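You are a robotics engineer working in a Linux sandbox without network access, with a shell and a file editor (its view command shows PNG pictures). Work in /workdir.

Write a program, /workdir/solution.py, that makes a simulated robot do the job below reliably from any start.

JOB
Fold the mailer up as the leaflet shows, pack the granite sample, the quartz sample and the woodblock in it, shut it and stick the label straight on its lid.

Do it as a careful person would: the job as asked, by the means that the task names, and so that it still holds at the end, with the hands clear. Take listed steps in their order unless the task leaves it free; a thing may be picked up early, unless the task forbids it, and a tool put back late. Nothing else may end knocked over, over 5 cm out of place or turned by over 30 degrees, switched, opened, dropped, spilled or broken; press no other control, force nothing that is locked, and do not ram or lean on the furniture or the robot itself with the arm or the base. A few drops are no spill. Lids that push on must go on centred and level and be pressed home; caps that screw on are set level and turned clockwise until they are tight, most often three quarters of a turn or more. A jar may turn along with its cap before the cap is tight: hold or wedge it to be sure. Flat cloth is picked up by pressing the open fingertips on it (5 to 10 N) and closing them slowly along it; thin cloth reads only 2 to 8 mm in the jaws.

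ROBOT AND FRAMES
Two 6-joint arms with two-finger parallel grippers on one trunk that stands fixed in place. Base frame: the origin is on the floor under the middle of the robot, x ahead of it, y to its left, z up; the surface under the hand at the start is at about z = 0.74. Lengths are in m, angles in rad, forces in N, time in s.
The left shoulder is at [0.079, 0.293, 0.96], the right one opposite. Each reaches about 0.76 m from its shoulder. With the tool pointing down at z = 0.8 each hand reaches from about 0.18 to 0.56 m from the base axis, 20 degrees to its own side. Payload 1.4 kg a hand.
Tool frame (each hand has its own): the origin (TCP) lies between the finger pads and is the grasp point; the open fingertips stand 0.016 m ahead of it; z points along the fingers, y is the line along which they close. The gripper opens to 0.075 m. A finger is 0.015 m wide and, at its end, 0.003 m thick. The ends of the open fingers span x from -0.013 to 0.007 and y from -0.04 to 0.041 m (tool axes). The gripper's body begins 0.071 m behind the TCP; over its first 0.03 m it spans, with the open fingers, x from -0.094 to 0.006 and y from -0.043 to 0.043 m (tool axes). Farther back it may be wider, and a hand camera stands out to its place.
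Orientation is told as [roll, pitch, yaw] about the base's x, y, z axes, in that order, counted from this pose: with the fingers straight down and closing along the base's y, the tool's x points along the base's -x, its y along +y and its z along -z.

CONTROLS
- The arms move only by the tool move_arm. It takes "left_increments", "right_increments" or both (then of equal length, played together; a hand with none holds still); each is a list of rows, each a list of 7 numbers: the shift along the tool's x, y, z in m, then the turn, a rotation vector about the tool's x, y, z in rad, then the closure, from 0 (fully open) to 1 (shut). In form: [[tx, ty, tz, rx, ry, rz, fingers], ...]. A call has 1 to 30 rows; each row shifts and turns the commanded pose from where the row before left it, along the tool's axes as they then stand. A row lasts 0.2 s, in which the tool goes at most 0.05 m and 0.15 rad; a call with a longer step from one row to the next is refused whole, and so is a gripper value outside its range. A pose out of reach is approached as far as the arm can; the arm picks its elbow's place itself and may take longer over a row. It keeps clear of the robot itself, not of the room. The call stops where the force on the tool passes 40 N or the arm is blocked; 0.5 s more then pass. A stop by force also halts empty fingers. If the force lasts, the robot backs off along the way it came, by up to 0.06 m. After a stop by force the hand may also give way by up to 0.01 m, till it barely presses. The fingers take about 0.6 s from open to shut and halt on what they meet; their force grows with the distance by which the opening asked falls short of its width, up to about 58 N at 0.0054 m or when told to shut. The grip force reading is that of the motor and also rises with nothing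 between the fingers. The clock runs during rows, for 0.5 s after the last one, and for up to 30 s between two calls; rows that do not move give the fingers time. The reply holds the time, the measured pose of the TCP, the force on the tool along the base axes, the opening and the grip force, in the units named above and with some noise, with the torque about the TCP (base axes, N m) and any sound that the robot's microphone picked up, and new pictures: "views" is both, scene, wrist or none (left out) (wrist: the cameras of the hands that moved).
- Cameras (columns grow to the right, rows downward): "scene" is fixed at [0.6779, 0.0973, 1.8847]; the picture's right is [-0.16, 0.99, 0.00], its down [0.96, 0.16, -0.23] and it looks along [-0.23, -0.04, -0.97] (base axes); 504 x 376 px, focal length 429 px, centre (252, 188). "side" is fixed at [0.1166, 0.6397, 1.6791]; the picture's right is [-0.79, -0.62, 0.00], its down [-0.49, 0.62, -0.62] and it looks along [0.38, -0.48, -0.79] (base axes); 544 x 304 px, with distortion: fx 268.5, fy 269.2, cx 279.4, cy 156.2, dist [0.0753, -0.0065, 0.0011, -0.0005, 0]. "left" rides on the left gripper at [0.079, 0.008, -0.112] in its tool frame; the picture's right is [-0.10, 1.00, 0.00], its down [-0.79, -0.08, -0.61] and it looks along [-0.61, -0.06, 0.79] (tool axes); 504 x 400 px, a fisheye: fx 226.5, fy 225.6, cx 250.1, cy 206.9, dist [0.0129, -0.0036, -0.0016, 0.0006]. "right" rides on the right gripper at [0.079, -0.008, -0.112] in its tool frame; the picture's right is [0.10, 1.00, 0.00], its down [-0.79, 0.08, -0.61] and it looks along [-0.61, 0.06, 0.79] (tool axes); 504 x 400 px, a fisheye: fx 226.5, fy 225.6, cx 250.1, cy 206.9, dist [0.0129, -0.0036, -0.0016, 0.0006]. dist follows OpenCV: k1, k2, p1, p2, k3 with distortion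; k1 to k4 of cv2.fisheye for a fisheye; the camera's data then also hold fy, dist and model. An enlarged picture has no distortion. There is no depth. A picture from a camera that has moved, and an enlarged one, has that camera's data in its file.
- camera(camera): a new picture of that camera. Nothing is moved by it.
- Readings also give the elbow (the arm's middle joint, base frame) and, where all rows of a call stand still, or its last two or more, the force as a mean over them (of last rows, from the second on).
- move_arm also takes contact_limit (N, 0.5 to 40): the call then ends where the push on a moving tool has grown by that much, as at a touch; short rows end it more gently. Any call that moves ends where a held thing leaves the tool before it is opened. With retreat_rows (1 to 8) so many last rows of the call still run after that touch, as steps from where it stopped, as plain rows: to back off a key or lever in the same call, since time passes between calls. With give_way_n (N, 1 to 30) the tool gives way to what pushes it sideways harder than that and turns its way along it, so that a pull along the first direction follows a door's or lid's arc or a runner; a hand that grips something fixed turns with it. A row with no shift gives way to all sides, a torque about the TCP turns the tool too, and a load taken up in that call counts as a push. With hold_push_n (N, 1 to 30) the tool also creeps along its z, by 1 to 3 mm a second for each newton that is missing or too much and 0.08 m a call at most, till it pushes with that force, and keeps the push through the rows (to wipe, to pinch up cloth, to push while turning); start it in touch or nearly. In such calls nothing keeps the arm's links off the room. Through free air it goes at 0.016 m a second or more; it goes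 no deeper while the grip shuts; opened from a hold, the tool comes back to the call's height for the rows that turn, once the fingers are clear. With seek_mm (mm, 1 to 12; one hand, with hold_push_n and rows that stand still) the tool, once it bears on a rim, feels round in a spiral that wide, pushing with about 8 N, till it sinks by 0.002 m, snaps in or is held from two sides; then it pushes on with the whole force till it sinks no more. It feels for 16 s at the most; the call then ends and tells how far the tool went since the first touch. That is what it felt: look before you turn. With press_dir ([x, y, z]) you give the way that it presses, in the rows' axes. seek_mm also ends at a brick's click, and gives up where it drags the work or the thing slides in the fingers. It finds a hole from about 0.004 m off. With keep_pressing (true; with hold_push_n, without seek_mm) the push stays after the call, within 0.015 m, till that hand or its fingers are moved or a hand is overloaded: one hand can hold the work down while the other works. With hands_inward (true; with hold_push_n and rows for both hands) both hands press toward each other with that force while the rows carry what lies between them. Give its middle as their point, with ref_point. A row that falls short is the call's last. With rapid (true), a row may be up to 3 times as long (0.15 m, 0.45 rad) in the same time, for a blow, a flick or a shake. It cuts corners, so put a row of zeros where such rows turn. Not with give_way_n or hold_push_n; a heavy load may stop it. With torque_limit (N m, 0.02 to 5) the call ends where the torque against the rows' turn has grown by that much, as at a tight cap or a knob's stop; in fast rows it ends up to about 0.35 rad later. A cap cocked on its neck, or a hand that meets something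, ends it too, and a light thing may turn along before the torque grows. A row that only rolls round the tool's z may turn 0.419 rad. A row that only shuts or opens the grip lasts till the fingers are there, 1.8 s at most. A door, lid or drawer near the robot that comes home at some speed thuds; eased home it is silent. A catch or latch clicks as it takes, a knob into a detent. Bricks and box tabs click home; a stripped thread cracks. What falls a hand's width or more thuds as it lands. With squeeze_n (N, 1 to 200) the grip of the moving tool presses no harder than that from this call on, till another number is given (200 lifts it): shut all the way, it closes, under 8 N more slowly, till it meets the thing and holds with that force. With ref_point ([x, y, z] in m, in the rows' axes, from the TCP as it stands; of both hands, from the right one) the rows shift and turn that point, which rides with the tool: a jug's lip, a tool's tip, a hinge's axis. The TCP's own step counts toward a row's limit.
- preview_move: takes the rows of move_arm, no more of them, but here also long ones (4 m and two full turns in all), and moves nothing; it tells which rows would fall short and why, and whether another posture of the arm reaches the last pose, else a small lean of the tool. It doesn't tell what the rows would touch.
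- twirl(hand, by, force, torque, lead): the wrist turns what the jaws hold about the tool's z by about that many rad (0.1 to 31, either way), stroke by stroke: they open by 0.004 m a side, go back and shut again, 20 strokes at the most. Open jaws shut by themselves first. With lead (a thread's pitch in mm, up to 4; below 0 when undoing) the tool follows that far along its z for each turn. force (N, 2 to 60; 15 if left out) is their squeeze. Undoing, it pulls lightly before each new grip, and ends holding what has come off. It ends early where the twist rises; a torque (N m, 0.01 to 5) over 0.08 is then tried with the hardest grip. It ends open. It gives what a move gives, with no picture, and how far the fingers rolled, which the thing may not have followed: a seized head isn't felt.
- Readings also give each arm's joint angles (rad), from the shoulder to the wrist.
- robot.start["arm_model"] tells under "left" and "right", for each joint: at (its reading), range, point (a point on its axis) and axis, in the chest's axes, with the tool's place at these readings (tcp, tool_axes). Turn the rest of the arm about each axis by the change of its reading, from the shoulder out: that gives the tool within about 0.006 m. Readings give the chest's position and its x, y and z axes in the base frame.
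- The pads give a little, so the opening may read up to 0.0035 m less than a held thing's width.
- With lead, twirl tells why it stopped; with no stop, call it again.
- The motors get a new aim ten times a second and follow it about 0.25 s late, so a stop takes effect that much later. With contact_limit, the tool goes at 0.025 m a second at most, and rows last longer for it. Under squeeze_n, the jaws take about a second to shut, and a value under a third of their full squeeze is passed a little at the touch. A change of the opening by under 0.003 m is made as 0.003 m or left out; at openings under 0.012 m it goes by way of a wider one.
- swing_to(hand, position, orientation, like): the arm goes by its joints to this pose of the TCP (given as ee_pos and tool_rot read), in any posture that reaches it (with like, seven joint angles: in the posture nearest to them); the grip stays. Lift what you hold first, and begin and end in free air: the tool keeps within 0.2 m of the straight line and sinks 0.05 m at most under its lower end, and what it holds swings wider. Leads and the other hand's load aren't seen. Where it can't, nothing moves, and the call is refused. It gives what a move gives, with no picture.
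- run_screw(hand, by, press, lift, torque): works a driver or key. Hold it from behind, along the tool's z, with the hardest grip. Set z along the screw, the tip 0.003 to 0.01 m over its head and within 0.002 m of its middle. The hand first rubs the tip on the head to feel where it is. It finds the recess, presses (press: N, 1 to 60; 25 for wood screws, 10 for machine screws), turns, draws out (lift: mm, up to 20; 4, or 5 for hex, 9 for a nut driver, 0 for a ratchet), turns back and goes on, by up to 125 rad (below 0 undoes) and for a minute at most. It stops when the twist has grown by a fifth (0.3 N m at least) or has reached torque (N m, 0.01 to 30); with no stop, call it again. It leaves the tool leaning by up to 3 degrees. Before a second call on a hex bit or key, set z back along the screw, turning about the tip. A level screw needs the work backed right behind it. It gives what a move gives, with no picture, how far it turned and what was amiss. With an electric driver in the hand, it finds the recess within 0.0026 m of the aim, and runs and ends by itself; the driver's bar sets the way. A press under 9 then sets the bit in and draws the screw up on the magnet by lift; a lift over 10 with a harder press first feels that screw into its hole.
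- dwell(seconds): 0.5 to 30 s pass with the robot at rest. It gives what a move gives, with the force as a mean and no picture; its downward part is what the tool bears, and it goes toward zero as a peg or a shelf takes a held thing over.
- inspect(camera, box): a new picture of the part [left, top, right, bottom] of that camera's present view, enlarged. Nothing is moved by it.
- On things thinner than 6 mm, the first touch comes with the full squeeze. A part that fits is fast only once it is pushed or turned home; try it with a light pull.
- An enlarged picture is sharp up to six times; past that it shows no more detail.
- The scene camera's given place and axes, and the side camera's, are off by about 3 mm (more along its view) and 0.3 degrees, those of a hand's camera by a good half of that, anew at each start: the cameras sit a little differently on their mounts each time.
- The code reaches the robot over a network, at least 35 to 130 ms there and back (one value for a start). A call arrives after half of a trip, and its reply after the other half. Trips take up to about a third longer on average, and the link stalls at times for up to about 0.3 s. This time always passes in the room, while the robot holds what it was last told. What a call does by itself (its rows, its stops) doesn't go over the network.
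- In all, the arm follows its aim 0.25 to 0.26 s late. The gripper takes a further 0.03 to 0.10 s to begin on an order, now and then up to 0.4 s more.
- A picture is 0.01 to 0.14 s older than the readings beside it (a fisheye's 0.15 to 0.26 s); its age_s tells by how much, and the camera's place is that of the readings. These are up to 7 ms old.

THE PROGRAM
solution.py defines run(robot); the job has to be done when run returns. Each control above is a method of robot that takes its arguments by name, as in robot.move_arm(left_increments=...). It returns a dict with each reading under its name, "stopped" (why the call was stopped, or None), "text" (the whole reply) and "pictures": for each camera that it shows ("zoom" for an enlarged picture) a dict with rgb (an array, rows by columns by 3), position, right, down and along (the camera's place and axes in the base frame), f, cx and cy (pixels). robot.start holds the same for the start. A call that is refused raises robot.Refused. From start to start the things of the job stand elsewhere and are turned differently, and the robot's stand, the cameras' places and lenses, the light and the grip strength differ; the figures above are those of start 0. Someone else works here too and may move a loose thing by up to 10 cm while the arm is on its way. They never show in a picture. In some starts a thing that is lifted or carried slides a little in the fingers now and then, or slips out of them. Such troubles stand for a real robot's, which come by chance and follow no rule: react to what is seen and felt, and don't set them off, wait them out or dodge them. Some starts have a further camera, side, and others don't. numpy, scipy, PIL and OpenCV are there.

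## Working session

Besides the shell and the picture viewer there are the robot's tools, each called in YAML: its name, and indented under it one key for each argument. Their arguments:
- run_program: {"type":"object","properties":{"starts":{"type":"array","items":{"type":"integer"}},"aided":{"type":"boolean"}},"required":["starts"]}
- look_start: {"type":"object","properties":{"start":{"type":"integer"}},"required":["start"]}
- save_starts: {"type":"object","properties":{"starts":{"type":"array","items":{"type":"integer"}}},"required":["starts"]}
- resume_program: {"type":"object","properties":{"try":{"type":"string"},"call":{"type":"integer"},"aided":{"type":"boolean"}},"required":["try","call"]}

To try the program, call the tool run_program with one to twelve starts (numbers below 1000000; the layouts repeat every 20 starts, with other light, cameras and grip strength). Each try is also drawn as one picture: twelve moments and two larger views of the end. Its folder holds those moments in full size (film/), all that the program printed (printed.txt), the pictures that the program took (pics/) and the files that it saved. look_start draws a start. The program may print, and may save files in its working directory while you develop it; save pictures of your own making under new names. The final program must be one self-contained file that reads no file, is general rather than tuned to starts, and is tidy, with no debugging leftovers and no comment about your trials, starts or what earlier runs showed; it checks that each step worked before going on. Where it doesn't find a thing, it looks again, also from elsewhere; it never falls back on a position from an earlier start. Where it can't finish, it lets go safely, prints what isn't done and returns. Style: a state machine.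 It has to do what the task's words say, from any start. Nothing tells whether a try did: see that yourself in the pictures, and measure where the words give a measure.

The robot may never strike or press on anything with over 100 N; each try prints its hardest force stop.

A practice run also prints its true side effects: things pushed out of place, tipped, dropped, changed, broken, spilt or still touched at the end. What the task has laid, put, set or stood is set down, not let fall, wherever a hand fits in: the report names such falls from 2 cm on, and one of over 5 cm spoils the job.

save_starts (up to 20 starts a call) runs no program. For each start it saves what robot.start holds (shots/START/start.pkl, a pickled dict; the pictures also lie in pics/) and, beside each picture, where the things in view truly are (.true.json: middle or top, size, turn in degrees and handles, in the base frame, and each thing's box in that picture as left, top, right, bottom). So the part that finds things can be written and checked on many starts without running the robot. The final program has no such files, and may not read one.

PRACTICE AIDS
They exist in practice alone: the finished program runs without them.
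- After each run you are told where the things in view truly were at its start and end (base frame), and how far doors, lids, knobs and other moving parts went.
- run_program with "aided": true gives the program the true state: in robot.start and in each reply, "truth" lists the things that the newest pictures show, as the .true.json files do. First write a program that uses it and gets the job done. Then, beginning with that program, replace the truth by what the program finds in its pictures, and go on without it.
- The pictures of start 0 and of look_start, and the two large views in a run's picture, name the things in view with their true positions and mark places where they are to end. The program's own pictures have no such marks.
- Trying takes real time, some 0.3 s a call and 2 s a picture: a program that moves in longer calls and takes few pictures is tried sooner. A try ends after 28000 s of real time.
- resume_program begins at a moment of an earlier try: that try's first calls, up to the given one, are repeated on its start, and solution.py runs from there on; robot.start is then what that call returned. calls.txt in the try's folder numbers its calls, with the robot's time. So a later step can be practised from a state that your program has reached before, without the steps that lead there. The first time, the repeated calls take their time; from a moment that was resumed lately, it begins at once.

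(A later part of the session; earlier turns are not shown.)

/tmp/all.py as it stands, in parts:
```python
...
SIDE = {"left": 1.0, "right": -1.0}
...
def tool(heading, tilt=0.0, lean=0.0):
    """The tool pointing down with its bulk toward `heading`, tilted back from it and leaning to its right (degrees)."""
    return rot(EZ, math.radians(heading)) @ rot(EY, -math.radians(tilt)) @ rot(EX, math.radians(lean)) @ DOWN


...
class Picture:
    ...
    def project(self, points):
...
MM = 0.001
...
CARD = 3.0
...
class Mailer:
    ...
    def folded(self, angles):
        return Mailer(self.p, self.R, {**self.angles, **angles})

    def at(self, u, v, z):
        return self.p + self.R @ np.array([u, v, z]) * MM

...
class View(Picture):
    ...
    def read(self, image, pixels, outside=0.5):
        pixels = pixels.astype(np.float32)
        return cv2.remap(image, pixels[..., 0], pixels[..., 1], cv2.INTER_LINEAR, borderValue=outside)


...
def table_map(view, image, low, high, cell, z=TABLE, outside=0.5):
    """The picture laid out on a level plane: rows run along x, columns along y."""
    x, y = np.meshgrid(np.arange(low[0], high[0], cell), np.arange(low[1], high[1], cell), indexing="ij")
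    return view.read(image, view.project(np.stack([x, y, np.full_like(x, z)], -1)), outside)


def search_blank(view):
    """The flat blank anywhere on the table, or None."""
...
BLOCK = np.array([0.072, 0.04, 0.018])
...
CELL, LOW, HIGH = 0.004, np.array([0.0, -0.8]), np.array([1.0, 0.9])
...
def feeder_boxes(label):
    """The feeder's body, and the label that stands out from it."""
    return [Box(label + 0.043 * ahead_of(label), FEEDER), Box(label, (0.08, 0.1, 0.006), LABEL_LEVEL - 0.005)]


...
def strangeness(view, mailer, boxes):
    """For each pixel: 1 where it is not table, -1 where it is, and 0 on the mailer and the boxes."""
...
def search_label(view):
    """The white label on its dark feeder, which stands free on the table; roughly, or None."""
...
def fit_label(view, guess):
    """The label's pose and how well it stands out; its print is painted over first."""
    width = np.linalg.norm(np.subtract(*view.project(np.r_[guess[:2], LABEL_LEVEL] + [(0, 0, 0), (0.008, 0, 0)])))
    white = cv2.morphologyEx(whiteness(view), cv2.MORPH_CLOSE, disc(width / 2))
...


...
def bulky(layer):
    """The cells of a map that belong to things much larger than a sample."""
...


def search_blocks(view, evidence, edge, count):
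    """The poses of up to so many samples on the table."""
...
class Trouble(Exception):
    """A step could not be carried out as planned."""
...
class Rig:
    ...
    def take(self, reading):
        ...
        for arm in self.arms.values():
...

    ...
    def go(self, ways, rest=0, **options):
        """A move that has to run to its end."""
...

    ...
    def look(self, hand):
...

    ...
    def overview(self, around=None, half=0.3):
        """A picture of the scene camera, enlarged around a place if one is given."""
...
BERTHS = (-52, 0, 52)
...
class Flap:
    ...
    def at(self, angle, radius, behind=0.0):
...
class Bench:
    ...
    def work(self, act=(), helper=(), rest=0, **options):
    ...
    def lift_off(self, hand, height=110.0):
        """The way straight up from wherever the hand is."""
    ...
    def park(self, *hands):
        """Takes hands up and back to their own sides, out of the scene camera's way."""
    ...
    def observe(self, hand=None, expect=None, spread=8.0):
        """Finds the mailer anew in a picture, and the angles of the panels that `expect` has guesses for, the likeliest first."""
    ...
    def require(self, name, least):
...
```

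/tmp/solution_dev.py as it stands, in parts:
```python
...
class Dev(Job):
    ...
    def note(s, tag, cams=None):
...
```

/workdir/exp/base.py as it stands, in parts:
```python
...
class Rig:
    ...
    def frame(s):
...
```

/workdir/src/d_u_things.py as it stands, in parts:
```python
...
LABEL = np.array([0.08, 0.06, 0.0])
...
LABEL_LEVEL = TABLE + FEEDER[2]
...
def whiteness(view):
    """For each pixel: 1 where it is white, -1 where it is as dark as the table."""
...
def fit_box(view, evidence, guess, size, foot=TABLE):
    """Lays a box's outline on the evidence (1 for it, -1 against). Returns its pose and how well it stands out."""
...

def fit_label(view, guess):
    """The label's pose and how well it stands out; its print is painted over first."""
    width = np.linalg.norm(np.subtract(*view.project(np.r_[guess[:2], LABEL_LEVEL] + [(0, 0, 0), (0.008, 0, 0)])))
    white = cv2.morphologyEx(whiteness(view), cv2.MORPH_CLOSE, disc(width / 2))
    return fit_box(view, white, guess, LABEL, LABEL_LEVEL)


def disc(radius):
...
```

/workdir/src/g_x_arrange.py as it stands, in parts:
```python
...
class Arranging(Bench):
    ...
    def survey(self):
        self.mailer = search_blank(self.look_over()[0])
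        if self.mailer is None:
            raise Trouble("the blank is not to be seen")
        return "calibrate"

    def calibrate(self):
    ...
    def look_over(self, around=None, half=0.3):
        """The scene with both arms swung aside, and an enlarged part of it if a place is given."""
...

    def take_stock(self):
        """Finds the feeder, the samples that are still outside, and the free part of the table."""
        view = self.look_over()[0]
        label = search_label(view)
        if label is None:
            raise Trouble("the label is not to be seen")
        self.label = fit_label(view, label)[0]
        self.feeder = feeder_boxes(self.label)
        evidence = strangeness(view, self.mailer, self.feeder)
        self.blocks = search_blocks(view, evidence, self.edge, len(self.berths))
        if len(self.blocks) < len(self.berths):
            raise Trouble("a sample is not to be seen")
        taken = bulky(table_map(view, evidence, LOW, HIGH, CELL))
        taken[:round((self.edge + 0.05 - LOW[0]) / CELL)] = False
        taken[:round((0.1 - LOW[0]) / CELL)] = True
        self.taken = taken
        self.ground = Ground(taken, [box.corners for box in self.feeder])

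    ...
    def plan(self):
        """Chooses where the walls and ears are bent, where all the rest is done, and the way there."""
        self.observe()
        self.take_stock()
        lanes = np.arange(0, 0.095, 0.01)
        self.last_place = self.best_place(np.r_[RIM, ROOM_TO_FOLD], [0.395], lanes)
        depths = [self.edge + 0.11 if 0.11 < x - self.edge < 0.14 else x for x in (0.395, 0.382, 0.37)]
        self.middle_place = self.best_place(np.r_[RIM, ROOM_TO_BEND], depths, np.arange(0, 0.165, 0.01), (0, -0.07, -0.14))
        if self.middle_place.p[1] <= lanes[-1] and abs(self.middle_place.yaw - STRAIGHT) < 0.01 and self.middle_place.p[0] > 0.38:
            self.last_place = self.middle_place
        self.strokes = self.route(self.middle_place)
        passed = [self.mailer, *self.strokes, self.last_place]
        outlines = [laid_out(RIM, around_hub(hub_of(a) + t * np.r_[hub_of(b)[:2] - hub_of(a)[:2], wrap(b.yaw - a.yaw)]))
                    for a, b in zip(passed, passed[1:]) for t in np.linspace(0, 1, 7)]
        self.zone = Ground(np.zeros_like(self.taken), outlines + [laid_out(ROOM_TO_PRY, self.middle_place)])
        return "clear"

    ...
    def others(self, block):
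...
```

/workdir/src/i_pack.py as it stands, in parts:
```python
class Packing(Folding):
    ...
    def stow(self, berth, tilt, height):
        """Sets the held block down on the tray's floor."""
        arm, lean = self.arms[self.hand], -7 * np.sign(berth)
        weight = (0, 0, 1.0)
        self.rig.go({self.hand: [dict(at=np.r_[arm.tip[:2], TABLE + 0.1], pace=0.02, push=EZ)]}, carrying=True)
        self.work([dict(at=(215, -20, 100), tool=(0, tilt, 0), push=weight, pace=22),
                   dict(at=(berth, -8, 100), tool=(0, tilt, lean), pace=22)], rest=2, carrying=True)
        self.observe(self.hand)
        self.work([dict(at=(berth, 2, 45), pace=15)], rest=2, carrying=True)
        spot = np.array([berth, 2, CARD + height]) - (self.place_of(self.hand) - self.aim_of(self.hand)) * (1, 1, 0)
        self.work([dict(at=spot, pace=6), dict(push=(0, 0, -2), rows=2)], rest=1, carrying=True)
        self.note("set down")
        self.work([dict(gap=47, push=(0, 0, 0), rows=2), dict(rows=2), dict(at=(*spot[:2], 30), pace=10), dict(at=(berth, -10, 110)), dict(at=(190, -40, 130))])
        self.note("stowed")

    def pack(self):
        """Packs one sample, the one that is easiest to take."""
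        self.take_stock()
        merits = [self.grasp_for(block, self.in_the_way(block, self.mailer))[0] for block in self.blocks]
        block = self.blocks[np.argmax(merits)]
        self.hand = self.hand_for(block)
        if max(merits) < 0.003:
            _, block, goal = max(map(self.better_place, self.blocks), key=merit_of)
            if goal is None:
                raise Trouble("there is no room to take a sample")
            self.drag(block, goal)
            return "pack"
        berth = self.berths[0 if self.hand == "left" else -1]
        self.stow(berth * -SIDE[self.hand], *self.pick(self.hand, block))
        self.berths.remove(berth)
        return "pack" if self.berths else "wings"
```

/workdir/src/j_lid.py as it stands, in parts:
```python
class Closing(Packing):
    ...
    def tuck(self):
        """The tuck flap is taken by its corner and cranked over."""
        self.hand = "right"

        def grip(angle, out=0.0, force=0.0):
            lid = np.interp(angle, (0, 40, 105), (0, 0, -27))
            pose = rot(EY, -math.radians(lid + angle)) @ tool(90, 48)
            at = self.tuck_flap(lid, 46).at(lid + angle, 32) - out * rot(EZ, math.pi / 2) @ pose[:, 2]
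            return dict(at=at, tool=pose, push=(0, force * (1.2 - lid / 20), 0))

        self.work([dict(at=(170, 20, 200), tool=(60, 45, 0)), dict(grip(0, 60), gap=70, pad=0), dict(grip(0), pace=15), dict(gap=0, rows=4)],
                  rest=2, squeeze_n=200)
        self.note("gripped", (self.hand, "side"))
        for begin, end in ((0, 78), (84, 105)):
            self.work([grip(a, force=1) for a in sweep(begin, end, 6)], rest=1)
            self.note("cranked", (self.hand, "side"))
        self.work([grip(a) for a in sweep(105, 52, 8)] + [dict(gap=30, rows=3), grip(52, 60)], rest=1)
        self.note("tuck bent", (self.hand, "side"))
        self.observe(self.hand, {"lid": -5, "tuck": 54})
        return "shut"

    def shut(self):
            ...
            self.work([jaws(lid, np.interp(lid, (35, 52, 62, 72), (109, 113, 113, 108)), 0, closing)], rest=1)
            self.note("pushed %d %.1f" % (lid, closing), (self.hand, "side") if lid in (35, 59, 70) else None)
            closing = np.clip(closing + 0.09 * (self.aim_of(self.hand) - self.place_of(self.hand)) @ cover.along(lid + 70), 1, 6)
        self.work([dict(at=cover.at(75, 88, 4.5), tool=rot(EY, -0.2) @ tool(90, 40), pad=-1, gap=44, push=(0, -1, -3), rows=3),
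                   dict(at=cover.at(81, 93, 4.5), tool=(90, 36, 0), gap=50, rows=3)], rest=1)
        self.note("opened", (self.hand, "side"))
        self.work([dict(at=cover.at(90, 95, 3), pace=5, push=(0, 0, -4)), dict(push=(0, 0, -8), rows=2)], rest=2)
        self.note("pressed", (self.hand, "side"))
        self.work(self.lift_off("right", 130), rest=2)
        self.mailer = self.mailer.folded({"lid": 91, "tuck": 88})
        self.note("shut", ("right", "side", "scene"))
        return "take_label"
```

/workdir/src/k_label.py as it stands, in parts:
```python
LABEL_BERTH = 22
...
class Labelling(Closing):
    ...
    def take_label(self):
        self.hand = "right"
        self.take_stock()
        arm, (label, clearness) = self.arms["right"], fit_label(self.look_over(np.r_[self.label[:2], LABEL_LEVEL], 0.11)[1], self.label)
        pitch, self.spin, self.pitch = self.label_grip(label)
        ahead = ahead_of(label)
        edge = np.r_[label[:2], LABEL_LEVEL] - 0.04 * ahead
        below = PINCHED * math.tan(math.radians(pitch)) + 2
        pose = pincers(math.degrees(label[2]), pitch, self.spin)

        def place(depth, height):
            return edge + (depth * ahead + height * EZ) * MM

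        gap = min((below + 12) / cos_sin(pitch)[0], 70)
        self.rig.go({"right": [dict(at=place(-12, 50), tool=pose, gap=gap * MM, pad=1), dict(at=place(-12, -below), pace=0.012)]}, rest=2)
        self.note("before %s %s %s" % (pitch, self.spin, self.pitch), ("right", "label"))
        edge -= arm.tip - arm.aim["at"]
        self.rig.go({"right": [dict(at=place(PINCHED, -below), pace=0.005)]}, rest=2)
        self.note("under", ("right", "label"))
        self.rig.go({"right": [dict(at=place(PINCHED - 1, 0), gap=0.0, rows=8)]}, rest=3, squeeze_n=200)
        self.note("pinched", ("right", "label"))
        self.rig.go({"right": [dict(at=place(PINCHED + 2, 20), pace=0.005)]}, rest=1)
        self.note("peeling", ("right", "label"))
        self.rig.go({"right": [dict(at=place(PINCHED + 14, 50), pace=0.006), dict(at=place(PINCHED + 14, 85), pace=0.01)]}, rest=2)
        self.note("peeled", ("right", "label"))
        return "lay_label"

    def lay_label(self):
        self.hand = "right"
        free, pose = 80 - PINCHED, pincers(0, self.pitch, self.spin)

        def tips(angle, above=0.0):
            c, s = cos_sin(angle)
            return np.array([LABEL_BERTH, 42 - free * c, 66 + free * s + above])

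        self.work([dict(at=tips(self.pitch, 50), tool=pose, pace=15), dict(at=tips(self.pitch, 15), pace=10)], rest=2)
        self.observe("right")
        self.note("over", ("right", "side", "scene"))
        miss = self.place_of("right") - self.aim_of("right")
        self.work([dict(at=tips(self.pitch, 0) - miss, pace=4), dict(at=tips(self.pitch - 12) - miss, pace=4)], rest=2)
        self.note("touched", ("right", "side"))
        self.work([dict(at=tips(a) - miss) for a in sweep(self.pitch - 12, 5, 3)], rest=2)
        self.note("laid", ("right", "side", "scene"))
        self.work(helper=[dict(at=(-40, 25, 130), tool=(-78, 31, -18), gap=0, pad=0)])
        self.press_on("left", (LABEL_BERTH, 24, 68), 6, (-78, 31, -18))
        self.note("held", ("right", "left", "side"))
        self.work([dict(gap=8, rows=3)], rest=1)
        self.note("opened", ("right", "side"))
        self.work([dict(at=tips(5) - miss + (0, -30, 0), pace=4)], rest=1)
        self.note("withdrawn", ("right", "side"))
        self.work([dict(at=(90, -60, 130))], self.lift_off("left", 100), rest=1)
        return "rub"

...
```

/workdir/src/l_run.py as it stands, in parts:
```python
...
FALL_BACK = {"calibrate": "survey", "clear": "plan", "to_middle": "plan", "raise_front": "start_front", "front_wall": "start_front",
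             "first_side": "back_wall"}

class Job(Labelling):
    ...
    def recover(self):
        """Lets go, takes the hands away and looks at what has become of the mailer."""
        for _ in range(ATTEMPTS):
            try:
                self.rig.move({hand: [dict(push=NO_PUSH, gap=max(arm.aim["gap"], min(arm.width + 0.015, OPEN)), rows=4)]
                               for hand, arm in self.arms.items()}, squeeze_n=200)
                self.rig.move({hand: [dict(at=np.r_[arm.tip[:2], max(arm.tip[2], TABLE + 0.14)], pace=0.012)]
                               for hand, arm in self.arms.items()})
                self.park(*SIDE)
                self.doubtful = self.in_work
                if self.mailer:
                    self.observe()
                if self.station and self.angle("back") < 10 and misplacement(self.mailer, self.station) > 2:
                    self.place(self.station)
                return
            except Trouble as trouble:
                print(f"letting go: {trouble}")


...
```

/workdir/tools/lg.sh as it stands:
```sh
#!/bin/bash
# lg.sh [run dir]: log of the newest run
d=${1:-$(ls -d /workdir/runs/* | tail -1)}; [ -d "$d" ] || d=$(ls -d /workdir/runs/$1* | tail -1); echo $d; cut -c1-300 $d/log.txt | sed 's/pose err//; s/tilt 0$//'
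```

View /workdir/view/a.png

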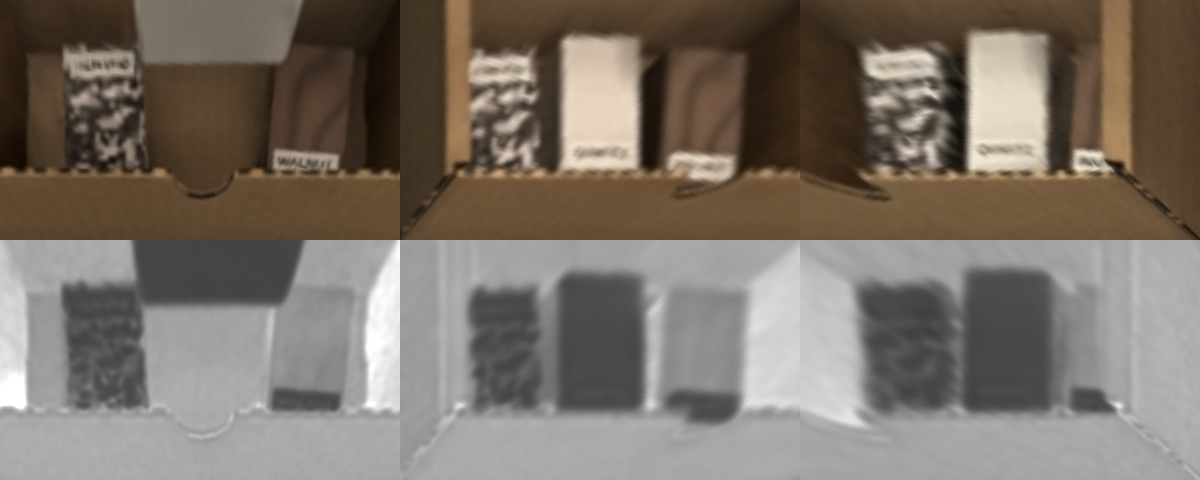

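```bash
cd /workdir; python3 - <<'EOF'
def sub(f,a,b,n=1):
    s=open(f).read(); assert s.count(a)>=1,(f,a[:60]); open(f,'w').write(s.replace(a,b) if n==0 else s.replace(a,b,n))
G='src/g_x_arrange.py'
sub(G,'''        self.mailer = search_blank(self.look_over()[0])
        if self.mailer is None:
            raise Trouble("the blank is not to be seen")
        return "calibrate"
''','''        self.mailer = next(filter(None, map(search_blank, self.views())), None)
        if self.mailer is None:
            raise Trouble("the blank is not to be seen")
        return "calibrate"
''')
sub(G,'''    def take_stock(self):
        """Finds the feeder, the samples that are still outside, and the free part of the table."""
        view = self.look_over()[0]
        label = search_label(view)
        if label is None:
            raise Trouble("the label is not to be seen")
        self.label = fit_label(view, label)[0]
        self.feeder = feeder_boxes(self.label)
        evidence = strangeness(view, self.mailer, self.feeder)
        self.blocks = search_blocks(view, evidence, self.edge, len(self.berths))
        if len(self.blocks) < len(self.berths):
            raise Trouble("a sample is not to be seen")
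        taken = bulky(table_map(view, evidence, LOW, HIGH, CELL))
''','''    def views(self):
        """Pictures of the table, as many as are asked for: the scene with the arms in two places, then the hands' own."""
        yield self.look_over()[0]
        yield self.rig.overview()
        for y, (hand, s) in itertools.product((0.33, 0.05), SIDE.items()):
            self.rig.go({hand: [dict(at=np.array([0.3, y * s, 0.98]), tool=tool(0, 5), gap=0.0)]}, rest=2)
            view = self.rig.look(hand)
            self.park(hand)
            yield view

    def take_stock(self):
        """Finds the feeder, the samples that are still outside, and the free part of the table."""
        for_label, for_blocks, for_table = itertools.tee(self.views(), 3)
        self.label = next((fit_label(view, label)[0] for view in for_label if (label := search_label(view)) is not None), None)
        if self.label is None:
            raise Trouble("the label is not to be seen")
        self.feeder, self.blocks = feeder_boxes(self.label), []
        while len(self.blocks) < len(self.berths) and (view := next(for_blocks, None)):
            for block in search_blocks(view, strangeness(view, self.mailer, self.feeder), self.edge, len(self.berths)):
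                if len(self.others(block)) == len(self.blocks) < len(self.berths):
                    self.blocks.append(block)
        view = next(for_table)
        taken = bulky(table_map(view, strangeness(view, self.mailer, self.feeder), LOW, HIGH, CELL))
''')
sub(G,'''        self.take_stock()
        lanes =''','''        self.take_stock()
        if len(self.blocks) < len(self.berths):
            raise Trouble("a sample is not to be seen")
        lanes =''')
P='src/i_pack.py'
sub(P,'''    def pack(self):
        """Packs one sample, the one that is easiest to take."""
        self.take_stock()
''','''    def look_in_tray(self):
        """Counts the samples in the tray, and keeps the berths that are most free for those that are still outside."""
        self.hand = "right"
        self.work([dict(at=(150, -40, 130), tool=(60, 12, 0), gap=75, pad=0), dict(at=(-20, -5, 120))], rest=2)
        view, (u, v) = self.rig.look(self.hand), np.meshgrid(np.arange(-92, 93), np.arange(-52, 53))
        self.work([dict(at=(150, -40, 130))])
        tops = self.mailer.p + np.stack([u * MM, v * MM, np.full(u.shape, CARD * MM + BLOCK[2])], -1) @ self.mailer.R.T
        covered = view.read(view.tone, view.project(tops)) < 0.96
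        self.note("covered %.2f" % (covered.sum() / 2880))
        if covered.sum() * MM ** 2 < (len(BERTHS) - len(self.blocks) - 0.65) * BLOCK[0] * BLOCK[1]:
            raise Trouble("a sample is neither on the table nor in the tray")
        self.berths = sorted(sorted(BERTHS, key=lambda berth: covered[np.abs(u - berth) < 26].sum())[:len(self.blocks)])

    def pack(self):
        """Packs one sample, the one that is easiest to take."""
        if self.berths:
            self.take_stock()
        if len(self.blocks) < len(self.berths) or not self.blocks:
            self.look_in_tray()
        if not self.blocks:
            return "wings"
''')
sub(P,'''        self.berths.remove(berth)
        return "pack" if self.berths else "wings"''','''        self.berths.remove(berth)
        self.blocks = self.others(block)
        return "pack"''')
sub(P,'''        self.note("set down")
''','''        self.note("set down")
        if arm.width < 0.012:
            raise Trouble("the sample has slipped out of the jaws")
''')
EOF
tools/lg.sh 046 | cut -c1-200 | tail -20; tools/lg.sh 044 | cut -c1-200 | tail -24
```

```text
peeled #439 t721 r [319 167 164] d[ 1 -2 -4] F[0 0 1] w0.2/57 |  | label [320.7 186.3 147.8] yaw -0.8 tilt 31 size [0.06, 0.08, 0.0]
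== lay_label #441 t722
  look #443 right n=158   [-0.4  0.4  2.1] 0.0 
over #444 t729 r [ 24  -7 118] d[ 4 -4 -9] F[ 0  0 -1] w0.2/57 |  | label [29.7  7.6 90.4] yaw 2.0 tilt 41 size [0.06, 0.08, 0.0]
touched #448 t732 r [ 18 -14 100] d[  4  -4 -10] F[ 0  0 -1] w0.2/57 |  | label [22.6  6.9 80.4] yaw 2.0 tilt 23 size [0.06, 0.08, 0.0]
laid #451 t734 r [ 18 -19  80] d[ 4 -5 -7] F[-1 -1  0] w0.2/57 |  | label [22.5  2.9 72.4] yaw 2.0 tilt 1 size [0.06, 0.08, 0.0]
held #457 t744 r [ 18 -19  80] d[ 4 -5 -7] F[ 0 -1  1] w0.2/58 l [22 26 67] d[ 0 -2  0] F[-1 -1 -8] w0.0/44 |  | label [22.5  2.9 71.4] yaw 2.0 tilt 2 size [0.06, 0.08, 0.0]
opened #461 t745 r [ 18 -19  80] d[  4  -6 -10] F[0 0 0] w8.7/0 l [22 26 67] d[ 0 -2  0] F[-1 -1 -8] w0.0/44 |  | label [22.5  1.9 69.4] yaw 2.0 tilt 2 size [0.06, 0.08, 0.0]
withdrawn #464 t748 r [ 18 -49  80] d[ 4 -6 -8] F[ 0 -1  0] w8.7/0 l [22 26 67] d[ 0 -2  0] F[-1 -1 -8] w0.0/44 |  | label [23.4  0.8 63.4] yaw 2.0 tilt 2 size [0.06, 0.08, 0.0]
== rub #467 t751
down #473 t762 r [19 46 68] d[ 1 -5  1] F[-2  3 -8] w0.0/44 l [-69   1  66] d[-3  0 -2] F[  0   0 -10] w0.0/44 |  | label [23.4  0.8 62.4] yaw 2.0 tilt 2 size [0.06, 0.08, 0.0]
half #475 t765 r [19  1 68] d[-1  9  1] F[ 0 -3 -5] w0.0/44 l [-69   1  66] d[-3 -2 -2] F[  0   1 -11] w0.0/44 |  | label [23.4 -1.2 62.4] yaw 2.0 tilt 2 size [0.06, 0.08, 0.0]
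rubbed #477 t767 r [ 19 -40  67] d[-2  7  1] F[ 2 -4 -4] w0.0/44 l [-69   1  66] d[-3 -3 -2] F[  0   1 -11] w0.0/44 |  | label [23.3 -4.2 62.4] yaw 1.0 tilt 2 size [0.06, 0.08, 0.0]
down #482 t772 r [37 46 68] d[ 0 -2  1] F[-1  3 -8] w0.0/43 l [-69   1  66] d[-3 -2 -2] F[  0   0 -10] w0.0/44 |  | label [23.3 -3.2 62.4] yaw 1.0 tilt 2 size [0.06, 0.08, 0.0]
half #484 t775 r [37  1 68] d[-1 10  2] F[ 0 -3 -4] w0.0/44 l [-69   1  66] d[-3 -3 -2] F[  1   0 -11] w0.0/44 |  | label [23.2 -6.2 62.4] yaw -1.0 tilt 2 size [0.06, 0.08, 0.0]
rubbed #486 t777 r [ 37 -40  67] d[-2  7  0] F[ 0 -2 -5] w0.0/44 l [-69   1  66] d[-3 -4 -2] F[  0   0 -11] w0.0/44 |  | label [ 23.  -11.2  62.4] yaw -2.0 tilt 2 size [0.06, 0.08, 0.0]
down #491 t782 r [-1 44 68] d[ 2 -2  1] F[-1  2 -9] w0.0/43 l [-69   1  66] d[-3 -3 -2] F[  0   0 -11] w0.0/43 |  | label [ 23.  -11.2  62.4] yaw -2.0 tilt 2 size [0.06, 0.08, 0.0]
half #493 t785 r [-1 -1 68] d[-1 12  3] F[ 1 -3 -6] w0.0/44 l [-69   1  66] d[-3 -5 -2] F[  1   1 -12] w0.0/43 |  | label [ 23.  -12.2  62.4] yaw -3.0 tilt 2 size [0.06, 0.08, 0.0]
rubbed #495 t787 r [ -1 -42  67] d[-1 11  1] F[ 0 -4 -5] w0.0/44 l [-69   1  66] d[-3 -5 -2] F[  0   1 -10] w0.0/44 |  | label [ 22.9 -13.2  62.4] yaw -3.0 tilt 2 size [0.06, 0.08, 0.0]
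end #499 t792 r [ 513 -203  188] d[ 2 -4  4] F[0 0 0] w0.0/44 |  | label [ 22.9 -13.2  62.4] yaw -3.0 tilt 2 size [0.06, 0.08, 0.0]
gripped #363 t621 r [ 46  59 211] d[ 1  0 -8] F[ 0 -1  0] w2.1/56 l [-99 -17  68] d[ 1 -7  1] F[  1   1 -20] w0.0/44 | fron=90 back=89 lid=1 lfe=90 lo=90 lt=89 li=91 lw=91 rw=96 lbe=90 |  [0.6 1.2 1.5
cranked #366 t626 r [ 46  62 190] d[2 0 0] F[ 0  3 -1] w2.1/57 l [-99 -17  68] d[ 2 -6  1] F[  0   1 -19] w0.0/44 | fron=90 lid=-7 tuck=71 lfe=90 lbe=90 lo=90 lt=89 li=90 lw=91 rw=96 |  [0.6 1.2 1.5] 
cranked #369 t628 r [ 46  80 173] d[2 0 5] F[-1  3 -1] w2.1/57 l [-99 -17  68] d[ 2 -7  0] F[  0   2 -19] w0.0/44 | fron=90 lid=-13 tuck=97 lfe=90 lbe=90 lo=90 lt=89 li=90 lw=91 rw=96 |  [ 0.5 -0.8  1
tuck bent #372 t632 r [ 91  16 228] d[ 0 -1 -2] F[0 0 0] w30.0/0 l [-99 -17  68] d[ 2 -6  0] F[  2   1 -19] w0.0/44 | fron=90 lid=1 tuck=47 lfe=90 lbe=90 lo=90 lt=89 li=90 lw=91 rw=96 |  [ 0.5 -1.8  1
  look #374 right n=162 lid -0/1 tuck 54/47 lt 86/89 li 94/90 rw 90/96  [0.5 1.7 1.7] -0.2 
== shut #375 t634
over #377 t638 r [ 40  24 238] d[ 2  1 -6] F[0 1 0] w64.2/0 | lid=1 tuck=47 lfe=90 lbe=90 lo=90 lt=89 li=90 lw=91 rt=81 rw=96 |  [0.5 1.7 1.7] -0.2 
pushed #380 t642 r [ 40   7 160] d[1 1 2] F[ 1  1 -3] w60.4/1 | back=91 lid=4 tuck=112 lfe=90 lo=90 lt=89 li=90 lw=91 rt=81 rw=96 |  [0.5 1.7 1.7] -0.2 
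pushed 10 2.6 #383 t643 r [ 40  -1 160] d[ 2 -5 -7] F[ 1 -2 -2] w44.6/2 | lid=11 tuck=115 lfe=90 lo=90 lt=89 lw=91 ro=90 rt=81 ri=98 rw=96 |  [0.6 2.7 1.7] 0.8 
pushed 17 2.2 #385 t646 r [ 40 -11 152] d[ 2 -2 -4] F[ 0 -1 -2] w47.7/1 | lid=14 tuck=114 lfe=90 lo=90 lt=89 lw=91 ro=90 rt=81 ri=98 rw=96 |  [0.6 2.7 1.7] 0.8 
pushed 26 2.1 #387 t647 r [ 40 -23 140] d[1 4 1] F[ 0 -1 -4] w47.7/1 | lid=19 tuck=115 lfe=90 lo=90 lt=89 lw=91 ro=90 rt=81 ri=98 rw=96 |  [0.6 2.7 1.7] 0.8 
pushed 35 2.5 #389 t648 r [ 40 -33 127] d[1 7 4] F[-1  0 -5] w45.8/0 | fron=90 lid=26 tuck=118 lfe=90 lt=89 lw=91 ro=90 rt=81 ri=98 rw=95 |  [0.6 2.7 1.7] 0.8 
pushed 44 3.2 #392 t650 r [ 40 -40 112] d[1 5 5] F[ 0  0 -5] w46.0/1 | fron=90 back=91 lid=35 tuck=120 lt=89 lw=91 ro=90 rt=81 ri=98 rw=95 |  [0.6 2.7 1.7] 0.8 
pushed 52 3.7 #394 t652 r [ 40 -43  99] d[1 5 5] F[ 1  1 -6] w46.2/3 | fron=90 back=91 lid=43 tuck=121 lt=89 lw=91 ro=90 rt=81 ri=98 rw=95 |  [0.6 2.7 1.7] 0.8 
   TEXT #395 stopped in row 4 (right hand): the held thing left the tool; the commanded pose is now the measured one
pushed 59 4.3 #397 t654 r [ 40 -46  89] d[-1  2  4] F[ 0  1 -6] w42.4/4 | fron=90 back=91 lid=55 tuck=120 lt=89 lw=91 ro=90 rt=81 ri=98 rw=95 |  [1.6 2.7 1.7] 0.8 
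pushed 65 4.7 #400 t656 r [ 40 -48  82] d[ 0 -6 -7] F[ 2  0 -4] w42.4/4 | fron=90 back=91 lid=70 tuck=110 lt=89 lw=91 ro=90 rt=81 ri=98 rw=95 |  [1.6 2.7 1.7] 0.8 
pushed 70 3.8 #402 t657 r [ 40 -51  75] d[ 1 -6 -7] F[ 1  1 -3] w42.2/2 | fron=90 back=91 lid=74 tuck=108 lt=89 lw=91 ro=90 rt=81 ri=98 rw=95 |  [1.6 2.7 1.7] 0.8 
opened #405 t660 r [ 40 -32  83] d[ 6 -7 -9] F[-1  0 -2] w51.3/0 | fron=89 lid=85 tuck=94 lfe=90 lt=89 lw=91 ro=90 rt=81 ri=98 rw=95 |  [1.7 4.7 1.7] 1.8 
pressed #408 t662 r [ 40 -36  68] d[ 5 -3 -2] F[ -2   0 -14] w51.1/0 | fron=89 back=91 lid=91 tuck=88 lfe=90 lt=89 ro=90 rt=81 ri=98 rw=95 |  [1.7 4.7 1.7] 1.8 
at once #411 t664 r [ 40 -36 100] d[ 1 -4 -3] F[0 0 1] w51.1/0 | fron=89 lid=91 tuck=88 lfe=90 lo=90 lt=89 ro=90 rt=81 ri=98 rw=95 |  [1.7 4.7 1.7] 1.8 
pressed #414 t670 r [ -4 -35  68] d[ 1 -4 -4] F[ -1   1 -11] w0.0/42 | fron=89 back=91 lid=91 tuck=88 lt=89 lw=91 rfe=90 rt=81 ri=98 rw=95 |  [1.7 4.7 1.7] 1.8 
shut #418 t682 r [ -4 -35 130] d[ 1 -2 -5] F[0 0 0] w0.0/42 | fron=89 lid=91 tuck=88 lfe=90 lo=90 lt=89 li=91 lw=91 rt=81 rw=95 |  [1.7 4.7 1.7] 1.8 
later #422 t698 r [ -4 -35 130] d[ 1 -2 -4] F[0 0 0] w0.0/42 | fron=89 lid=91 tuck=88 lfe=90 lo=90 lt=89 li=91 lw=91 rt=81 rw=95 |  [1.7 4.7 1.7] 1.8 
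```

```bash
cd /workdir; tools/lg.sh 046 | cut -c1-180 | head -12; python3 tools/see.py 3 0.9 046_start2:$(grep -E "^(before|peeled|over)" runs/046_start2/log.txt | grep -o "#[0-9]*" | tr -d '#' | paste -sd,) 2>&1 | tail -3
```

```text
/workdir/runs/046_start2
== take_label #423 t700
before 25 0 35 #427 t710 r [321 123  65] d[ 3 -4 -5] F[ 0  1 -1] w21.5/0 |  | label [323.  175.1  73.8] yaw -1.8 tilt 0 size [0.06, 0.08, 0.0]
under #430 t712 r [319 153  70] d[ 3 -4 -6] F[0 1 0] w21.5/0 |  | label [323.  175.1  73.8] yaw -1.8 tilt 0 size [0.06, 0.08, 0.0]
pinched #433 t716 r [319 152  79] d[ 3 -2 -1] F[0 0 0] w0.2/58 |  | label [323.  176.1  79.8] yaw -1.8 tilt 0 size [0.06, 0.08, 0.0]
peeling #436 t718 r [319 155  99] d[ 3 -6 -7] F[-1  1  0] w0.2/57 |  | label [321.9 174.2  86.8] yaw -0.8 tilt 18 size [0.06, 0.08, 0.0]
peeled #439 t721 r [319 167 164] d[ 1 -2 -4] F[0 0 1] w0.2/57 |  | label [320.7 186.3 147.8] yaw -0.8 tilt 31 size [0.06, 0.08, 0.0]
== lay_label #441 t722
  look #443 right n=158   [-0.4  0.4  2.1] 0.0 
over #444 t729 r [ 24  -7 118] d[ 4 -4 -9] F[ 0  0 -1] w0.2/57 |  | label [29.7  7.6 90.4] yaw 2.0 tilt 41 size [0.06, 0.08, 0.0]
touched #448 t732 r [ 18 -14 100] d[  4  -4 -10] F[ 0  0 -1] w0.2/57 |  | label [22.6  6.9 80.4] yaw 2.0 tilt 23 size [0.06, 0.08, 0.0]
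laid #451 t734 r [ 18 -19  80] d[ 4 -5 -7] F[-1 -1  0] w0.2/57 |  | label [22.5  2.9 72.4] yaw 2.0 tilt 1 size [0.06, 0.08, 0.0]
```

View /workdir/view/a.png

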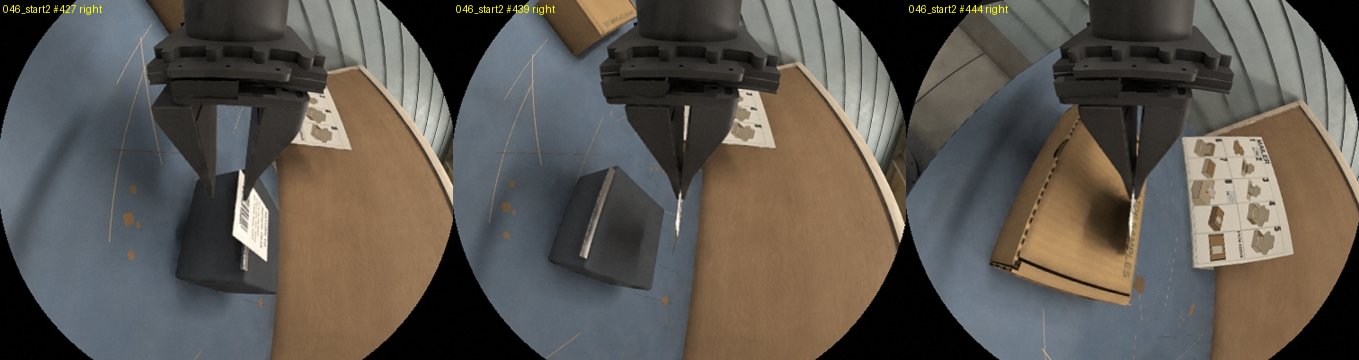

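```bash
cd /workdir; python3 - <<'EOF'
def sub(f,a,b,n=1):
    s=open(f).read(); assert s.count(a)>=1,(f,a[:60]); open(f,'w').write(s.replace(a,b) if n==0 else s.replace(a,b,n))
T='src/d_u_things.py'
sub(T,'''def fit_label(view, guess):
    """The label's pose and how well it stands out; its print is painted over first."""
    width = np.linalg.norm(np.subtract(*view.project(np.r_[guess[:2], LABEL_LEVEL] + [(0, 0, 0), (0.008, 0, 0)])))
    white = cv2.morphologyEx(whiteness(view), cv2.MORPH_CLOSE, disc(width / 2))
    return fit_box(view, white, guess, LABEL, LABEL_LEVEL)''','''def fit_label(view, guess, level=LABEL_LEVEL):
    """The label's pose and how well it stands out; its print is painted over first."""
    width = np.linalg.norm(np.subtract(*view.project(np.r_[guess[:2], level] + [(0, 0, 0), (0.008, 0, 0)])))
    white = cv2.morphologyEx(whiteness(view), cv2.MORPH_CLOSE, disc(width / 2))
    return fit_box(view, white, guess, LABEL, level)''')
K='src/k_label.py'
sub(K,'''        arm, (label, clearness) = self.arms["right"], fit_label(self.look_over(np.r_[self.label[:2], LABEL_LEVEL], 0.11)[1], self.label)
''','''        arm, label = self.arms["right"], fit_label(self.look_over(np.r_[self.label[:2], LABEL_LEVEL], 0.11)[1], self.label)[0]
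''')
sub(K,'''        self.rig.go({"right": [dict(at=place(-12, 50), tool=pose, gap=gap * MM, pad=1), dict(at=place(-12, -below), pace=0.012)]}, rest=2)
''','''        self.rig.go({"right": [dict(at=place(-30, 50), tool=pose, gap=gap * MM, pad=1)]}, rest=2)
        seen, clearness = fit_label(self.rig.look("right"), label)
        self.note("label seen %s %.2f" % ((seen - label) * (1000, 1000, 57.3), clearness), ("label",))
        if clearness < 0.3 or np.linalg.norm(seen[:2] - label[:2]) > 0.015:
            raise Trouble("the label is no longer where it was")
        self.rig.go({"right": [dict(at=place(-12, 30)), dict(at=place(-12, -below), pace=0.012)]}, rest=2)
''')
sub(K,'''    def lay_label(self):
''','''    def sight_label(self, v, z):
        """The label as the scene camera finds it on or over the lid: u, v and turn in the mailer's frame."""
        expected = self.mailer.at(LABEL_BERTH, v, z)
        heading = self.mailer.yaw + math.pi / 2
        seen, clearness = fit_label(self.rig.overview(expected, 0.13), np.r_[expected[:2], heading], expected[2])
        place = *((seen - self.mailer.p)[:2] @ self.mailer.R[:2, :2] / MM), math.degrees(seen[2] - heading)
        self.note("label sighted %s %.2f" % (np.array(place), clearness), ("scene",))
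        if clearness < 0.3:
            raise Trouble("the label is not at the lid")
        return place

    def lay_label(self):
''')
sub(K,'''        self.note("over", ("right", "side", "scene"))
''','''        self.sight_label(*(tips(self.pitch, 15)[1:] + (42, 81)) / 2)
''')
sub(K,'''        self.park(*SIDE)
        self.note("end", ("side", "scene"))
        return None''','''        self.park(*SIDE)
        return "check"

    def check(self):
        self.observe(expect={"lid": (91, 65)})
        self.require("lid", 80)
        u, v, turn = self.sight_label(0, 66)
        self.note("end", ("side", "scene"))
        if abs(turn) > 8 or math.hypot(u - LABEL_BERTH, v) > 18:
            raise Trouble("the label does not sit straight in its place")''')
J='src/j_lid.py'
sub(J,'''        self.observe(self.hand, {"lid": -5, "tuck": 54})
''','''        self.observe(self.hand, {"lid": -3, "tuck": (50, 5)})
        self.require("tuck", 25)
''')
sub(J,'''        self.work(self.lift_off("right", 130), rest=2)
        self.mailer = self.mailer.folded({"lid": 91, "tuck": 88})
        self.note("shut", ("right", "side", "scene"))
''','''        self.work(self.lift_off("right", 130) + [dict(at=(130, -50, 130), tool=(60, 25, 0))], rest=2)
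        self.mailer = self.mailer.folded({"tuck": 88})
        self.observe(self.hand, {"lid": (91, 65)})
        self.note("shut", ("side", "scene"))
        self.require("lid", 84)
''')
sub('src/l_run.py','"first_side": "back_wall"}','"first_side": "back_wall", "lay_label": "take_label"}')
EOF
python3 tools/build.py; timeout 550 python3 tools/dry.py 2 6 3 2>&1 | cut -c1-200
```

```text
-- 2
TROUBLE take_label the label is no longer where it was
 562
-- 6
   pry:1429<start_front:1478 r n=30 bodyr'=-0@16
TROUBLE take_label the label is no longer where it was
 614
-- 3
TROUBLE take_label the label is no longer where it was
 535
```

```bash
cd /workdir; timeout 550 python3 tools/dry.py 2 touch=1 2>&1 | cut -c1-170 | grep -E "before_front|raise_front|front_wall|nudge|look_in|front_ear|stroke|shut|sides"
```

```text
   catch:1446<raise_front:1515 r n=24 r:fron=-3@14
   catch:1446<front_wall:1532 r n=18 r:fron=-4@14
   front_ear:1576<ears:1560 r n=38 r:rfe=-8@10
   front_ear:1576<ears:1560 l n=38 l:lfe=-7@10
   catch:1446<sides:1620 r n=28 r:rt=-5@8 r:ri=-5@18 r:ro=-6@8
   catch:1446<sides:1620 l n=28 l:lt=-5@8 l:li=-5@18 l:lo=-6@8
   nudge_front:1640 l n=11 l:fron=-4@8
   nudge_front:1643 l n=10 l:fron=-1@0
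   look_in_tray:1776<pack:1791 r n=24 r:tuck=-14@20 r:lid=-4@22
   look_in_tray:1778<pack:1791 r n=7 r:lid=1@0 r:tuck=-14@0
   shut:1889 r n=17 l:lfe=0@0 l:lo=-2@0 l:lt=-2@0 l:li=1@0
   shut:1892 r n=16 r:tuck=-2@2
   shut:1896 r n=4 r:lid=1@2 r:tuck=-6@2
   shut:1896 r n=4 r:tuck=-11@2
   shut:1896 r n=4 r:tuck=-14@2
   shut:1896 r n=4 r:tuck=-11@0
```

```bash
cd /workdir; sed -i 's/dict(at=(150, -40, 130), tool=(60, 12, 0), gap=75, pad=0), dict(at=(-20, -5, 120))/dict(at=(150, -50, 130), tool=(85, 12, 0), gap=0, pad=0), dict(at=(-35, -15, 115))/; s/self.work(\[dict(at=(150, -40, 130))\])/self.work([dict(at=(150, -50, 130))])/' src/i_pack.py; python3 tools/build.py; timeout 550 python3 tools/dry.py 2 touch=1 stop=wings 2>&1 | cut -c1-170 | grep -E "look_in"
```

```text
(no output)
```

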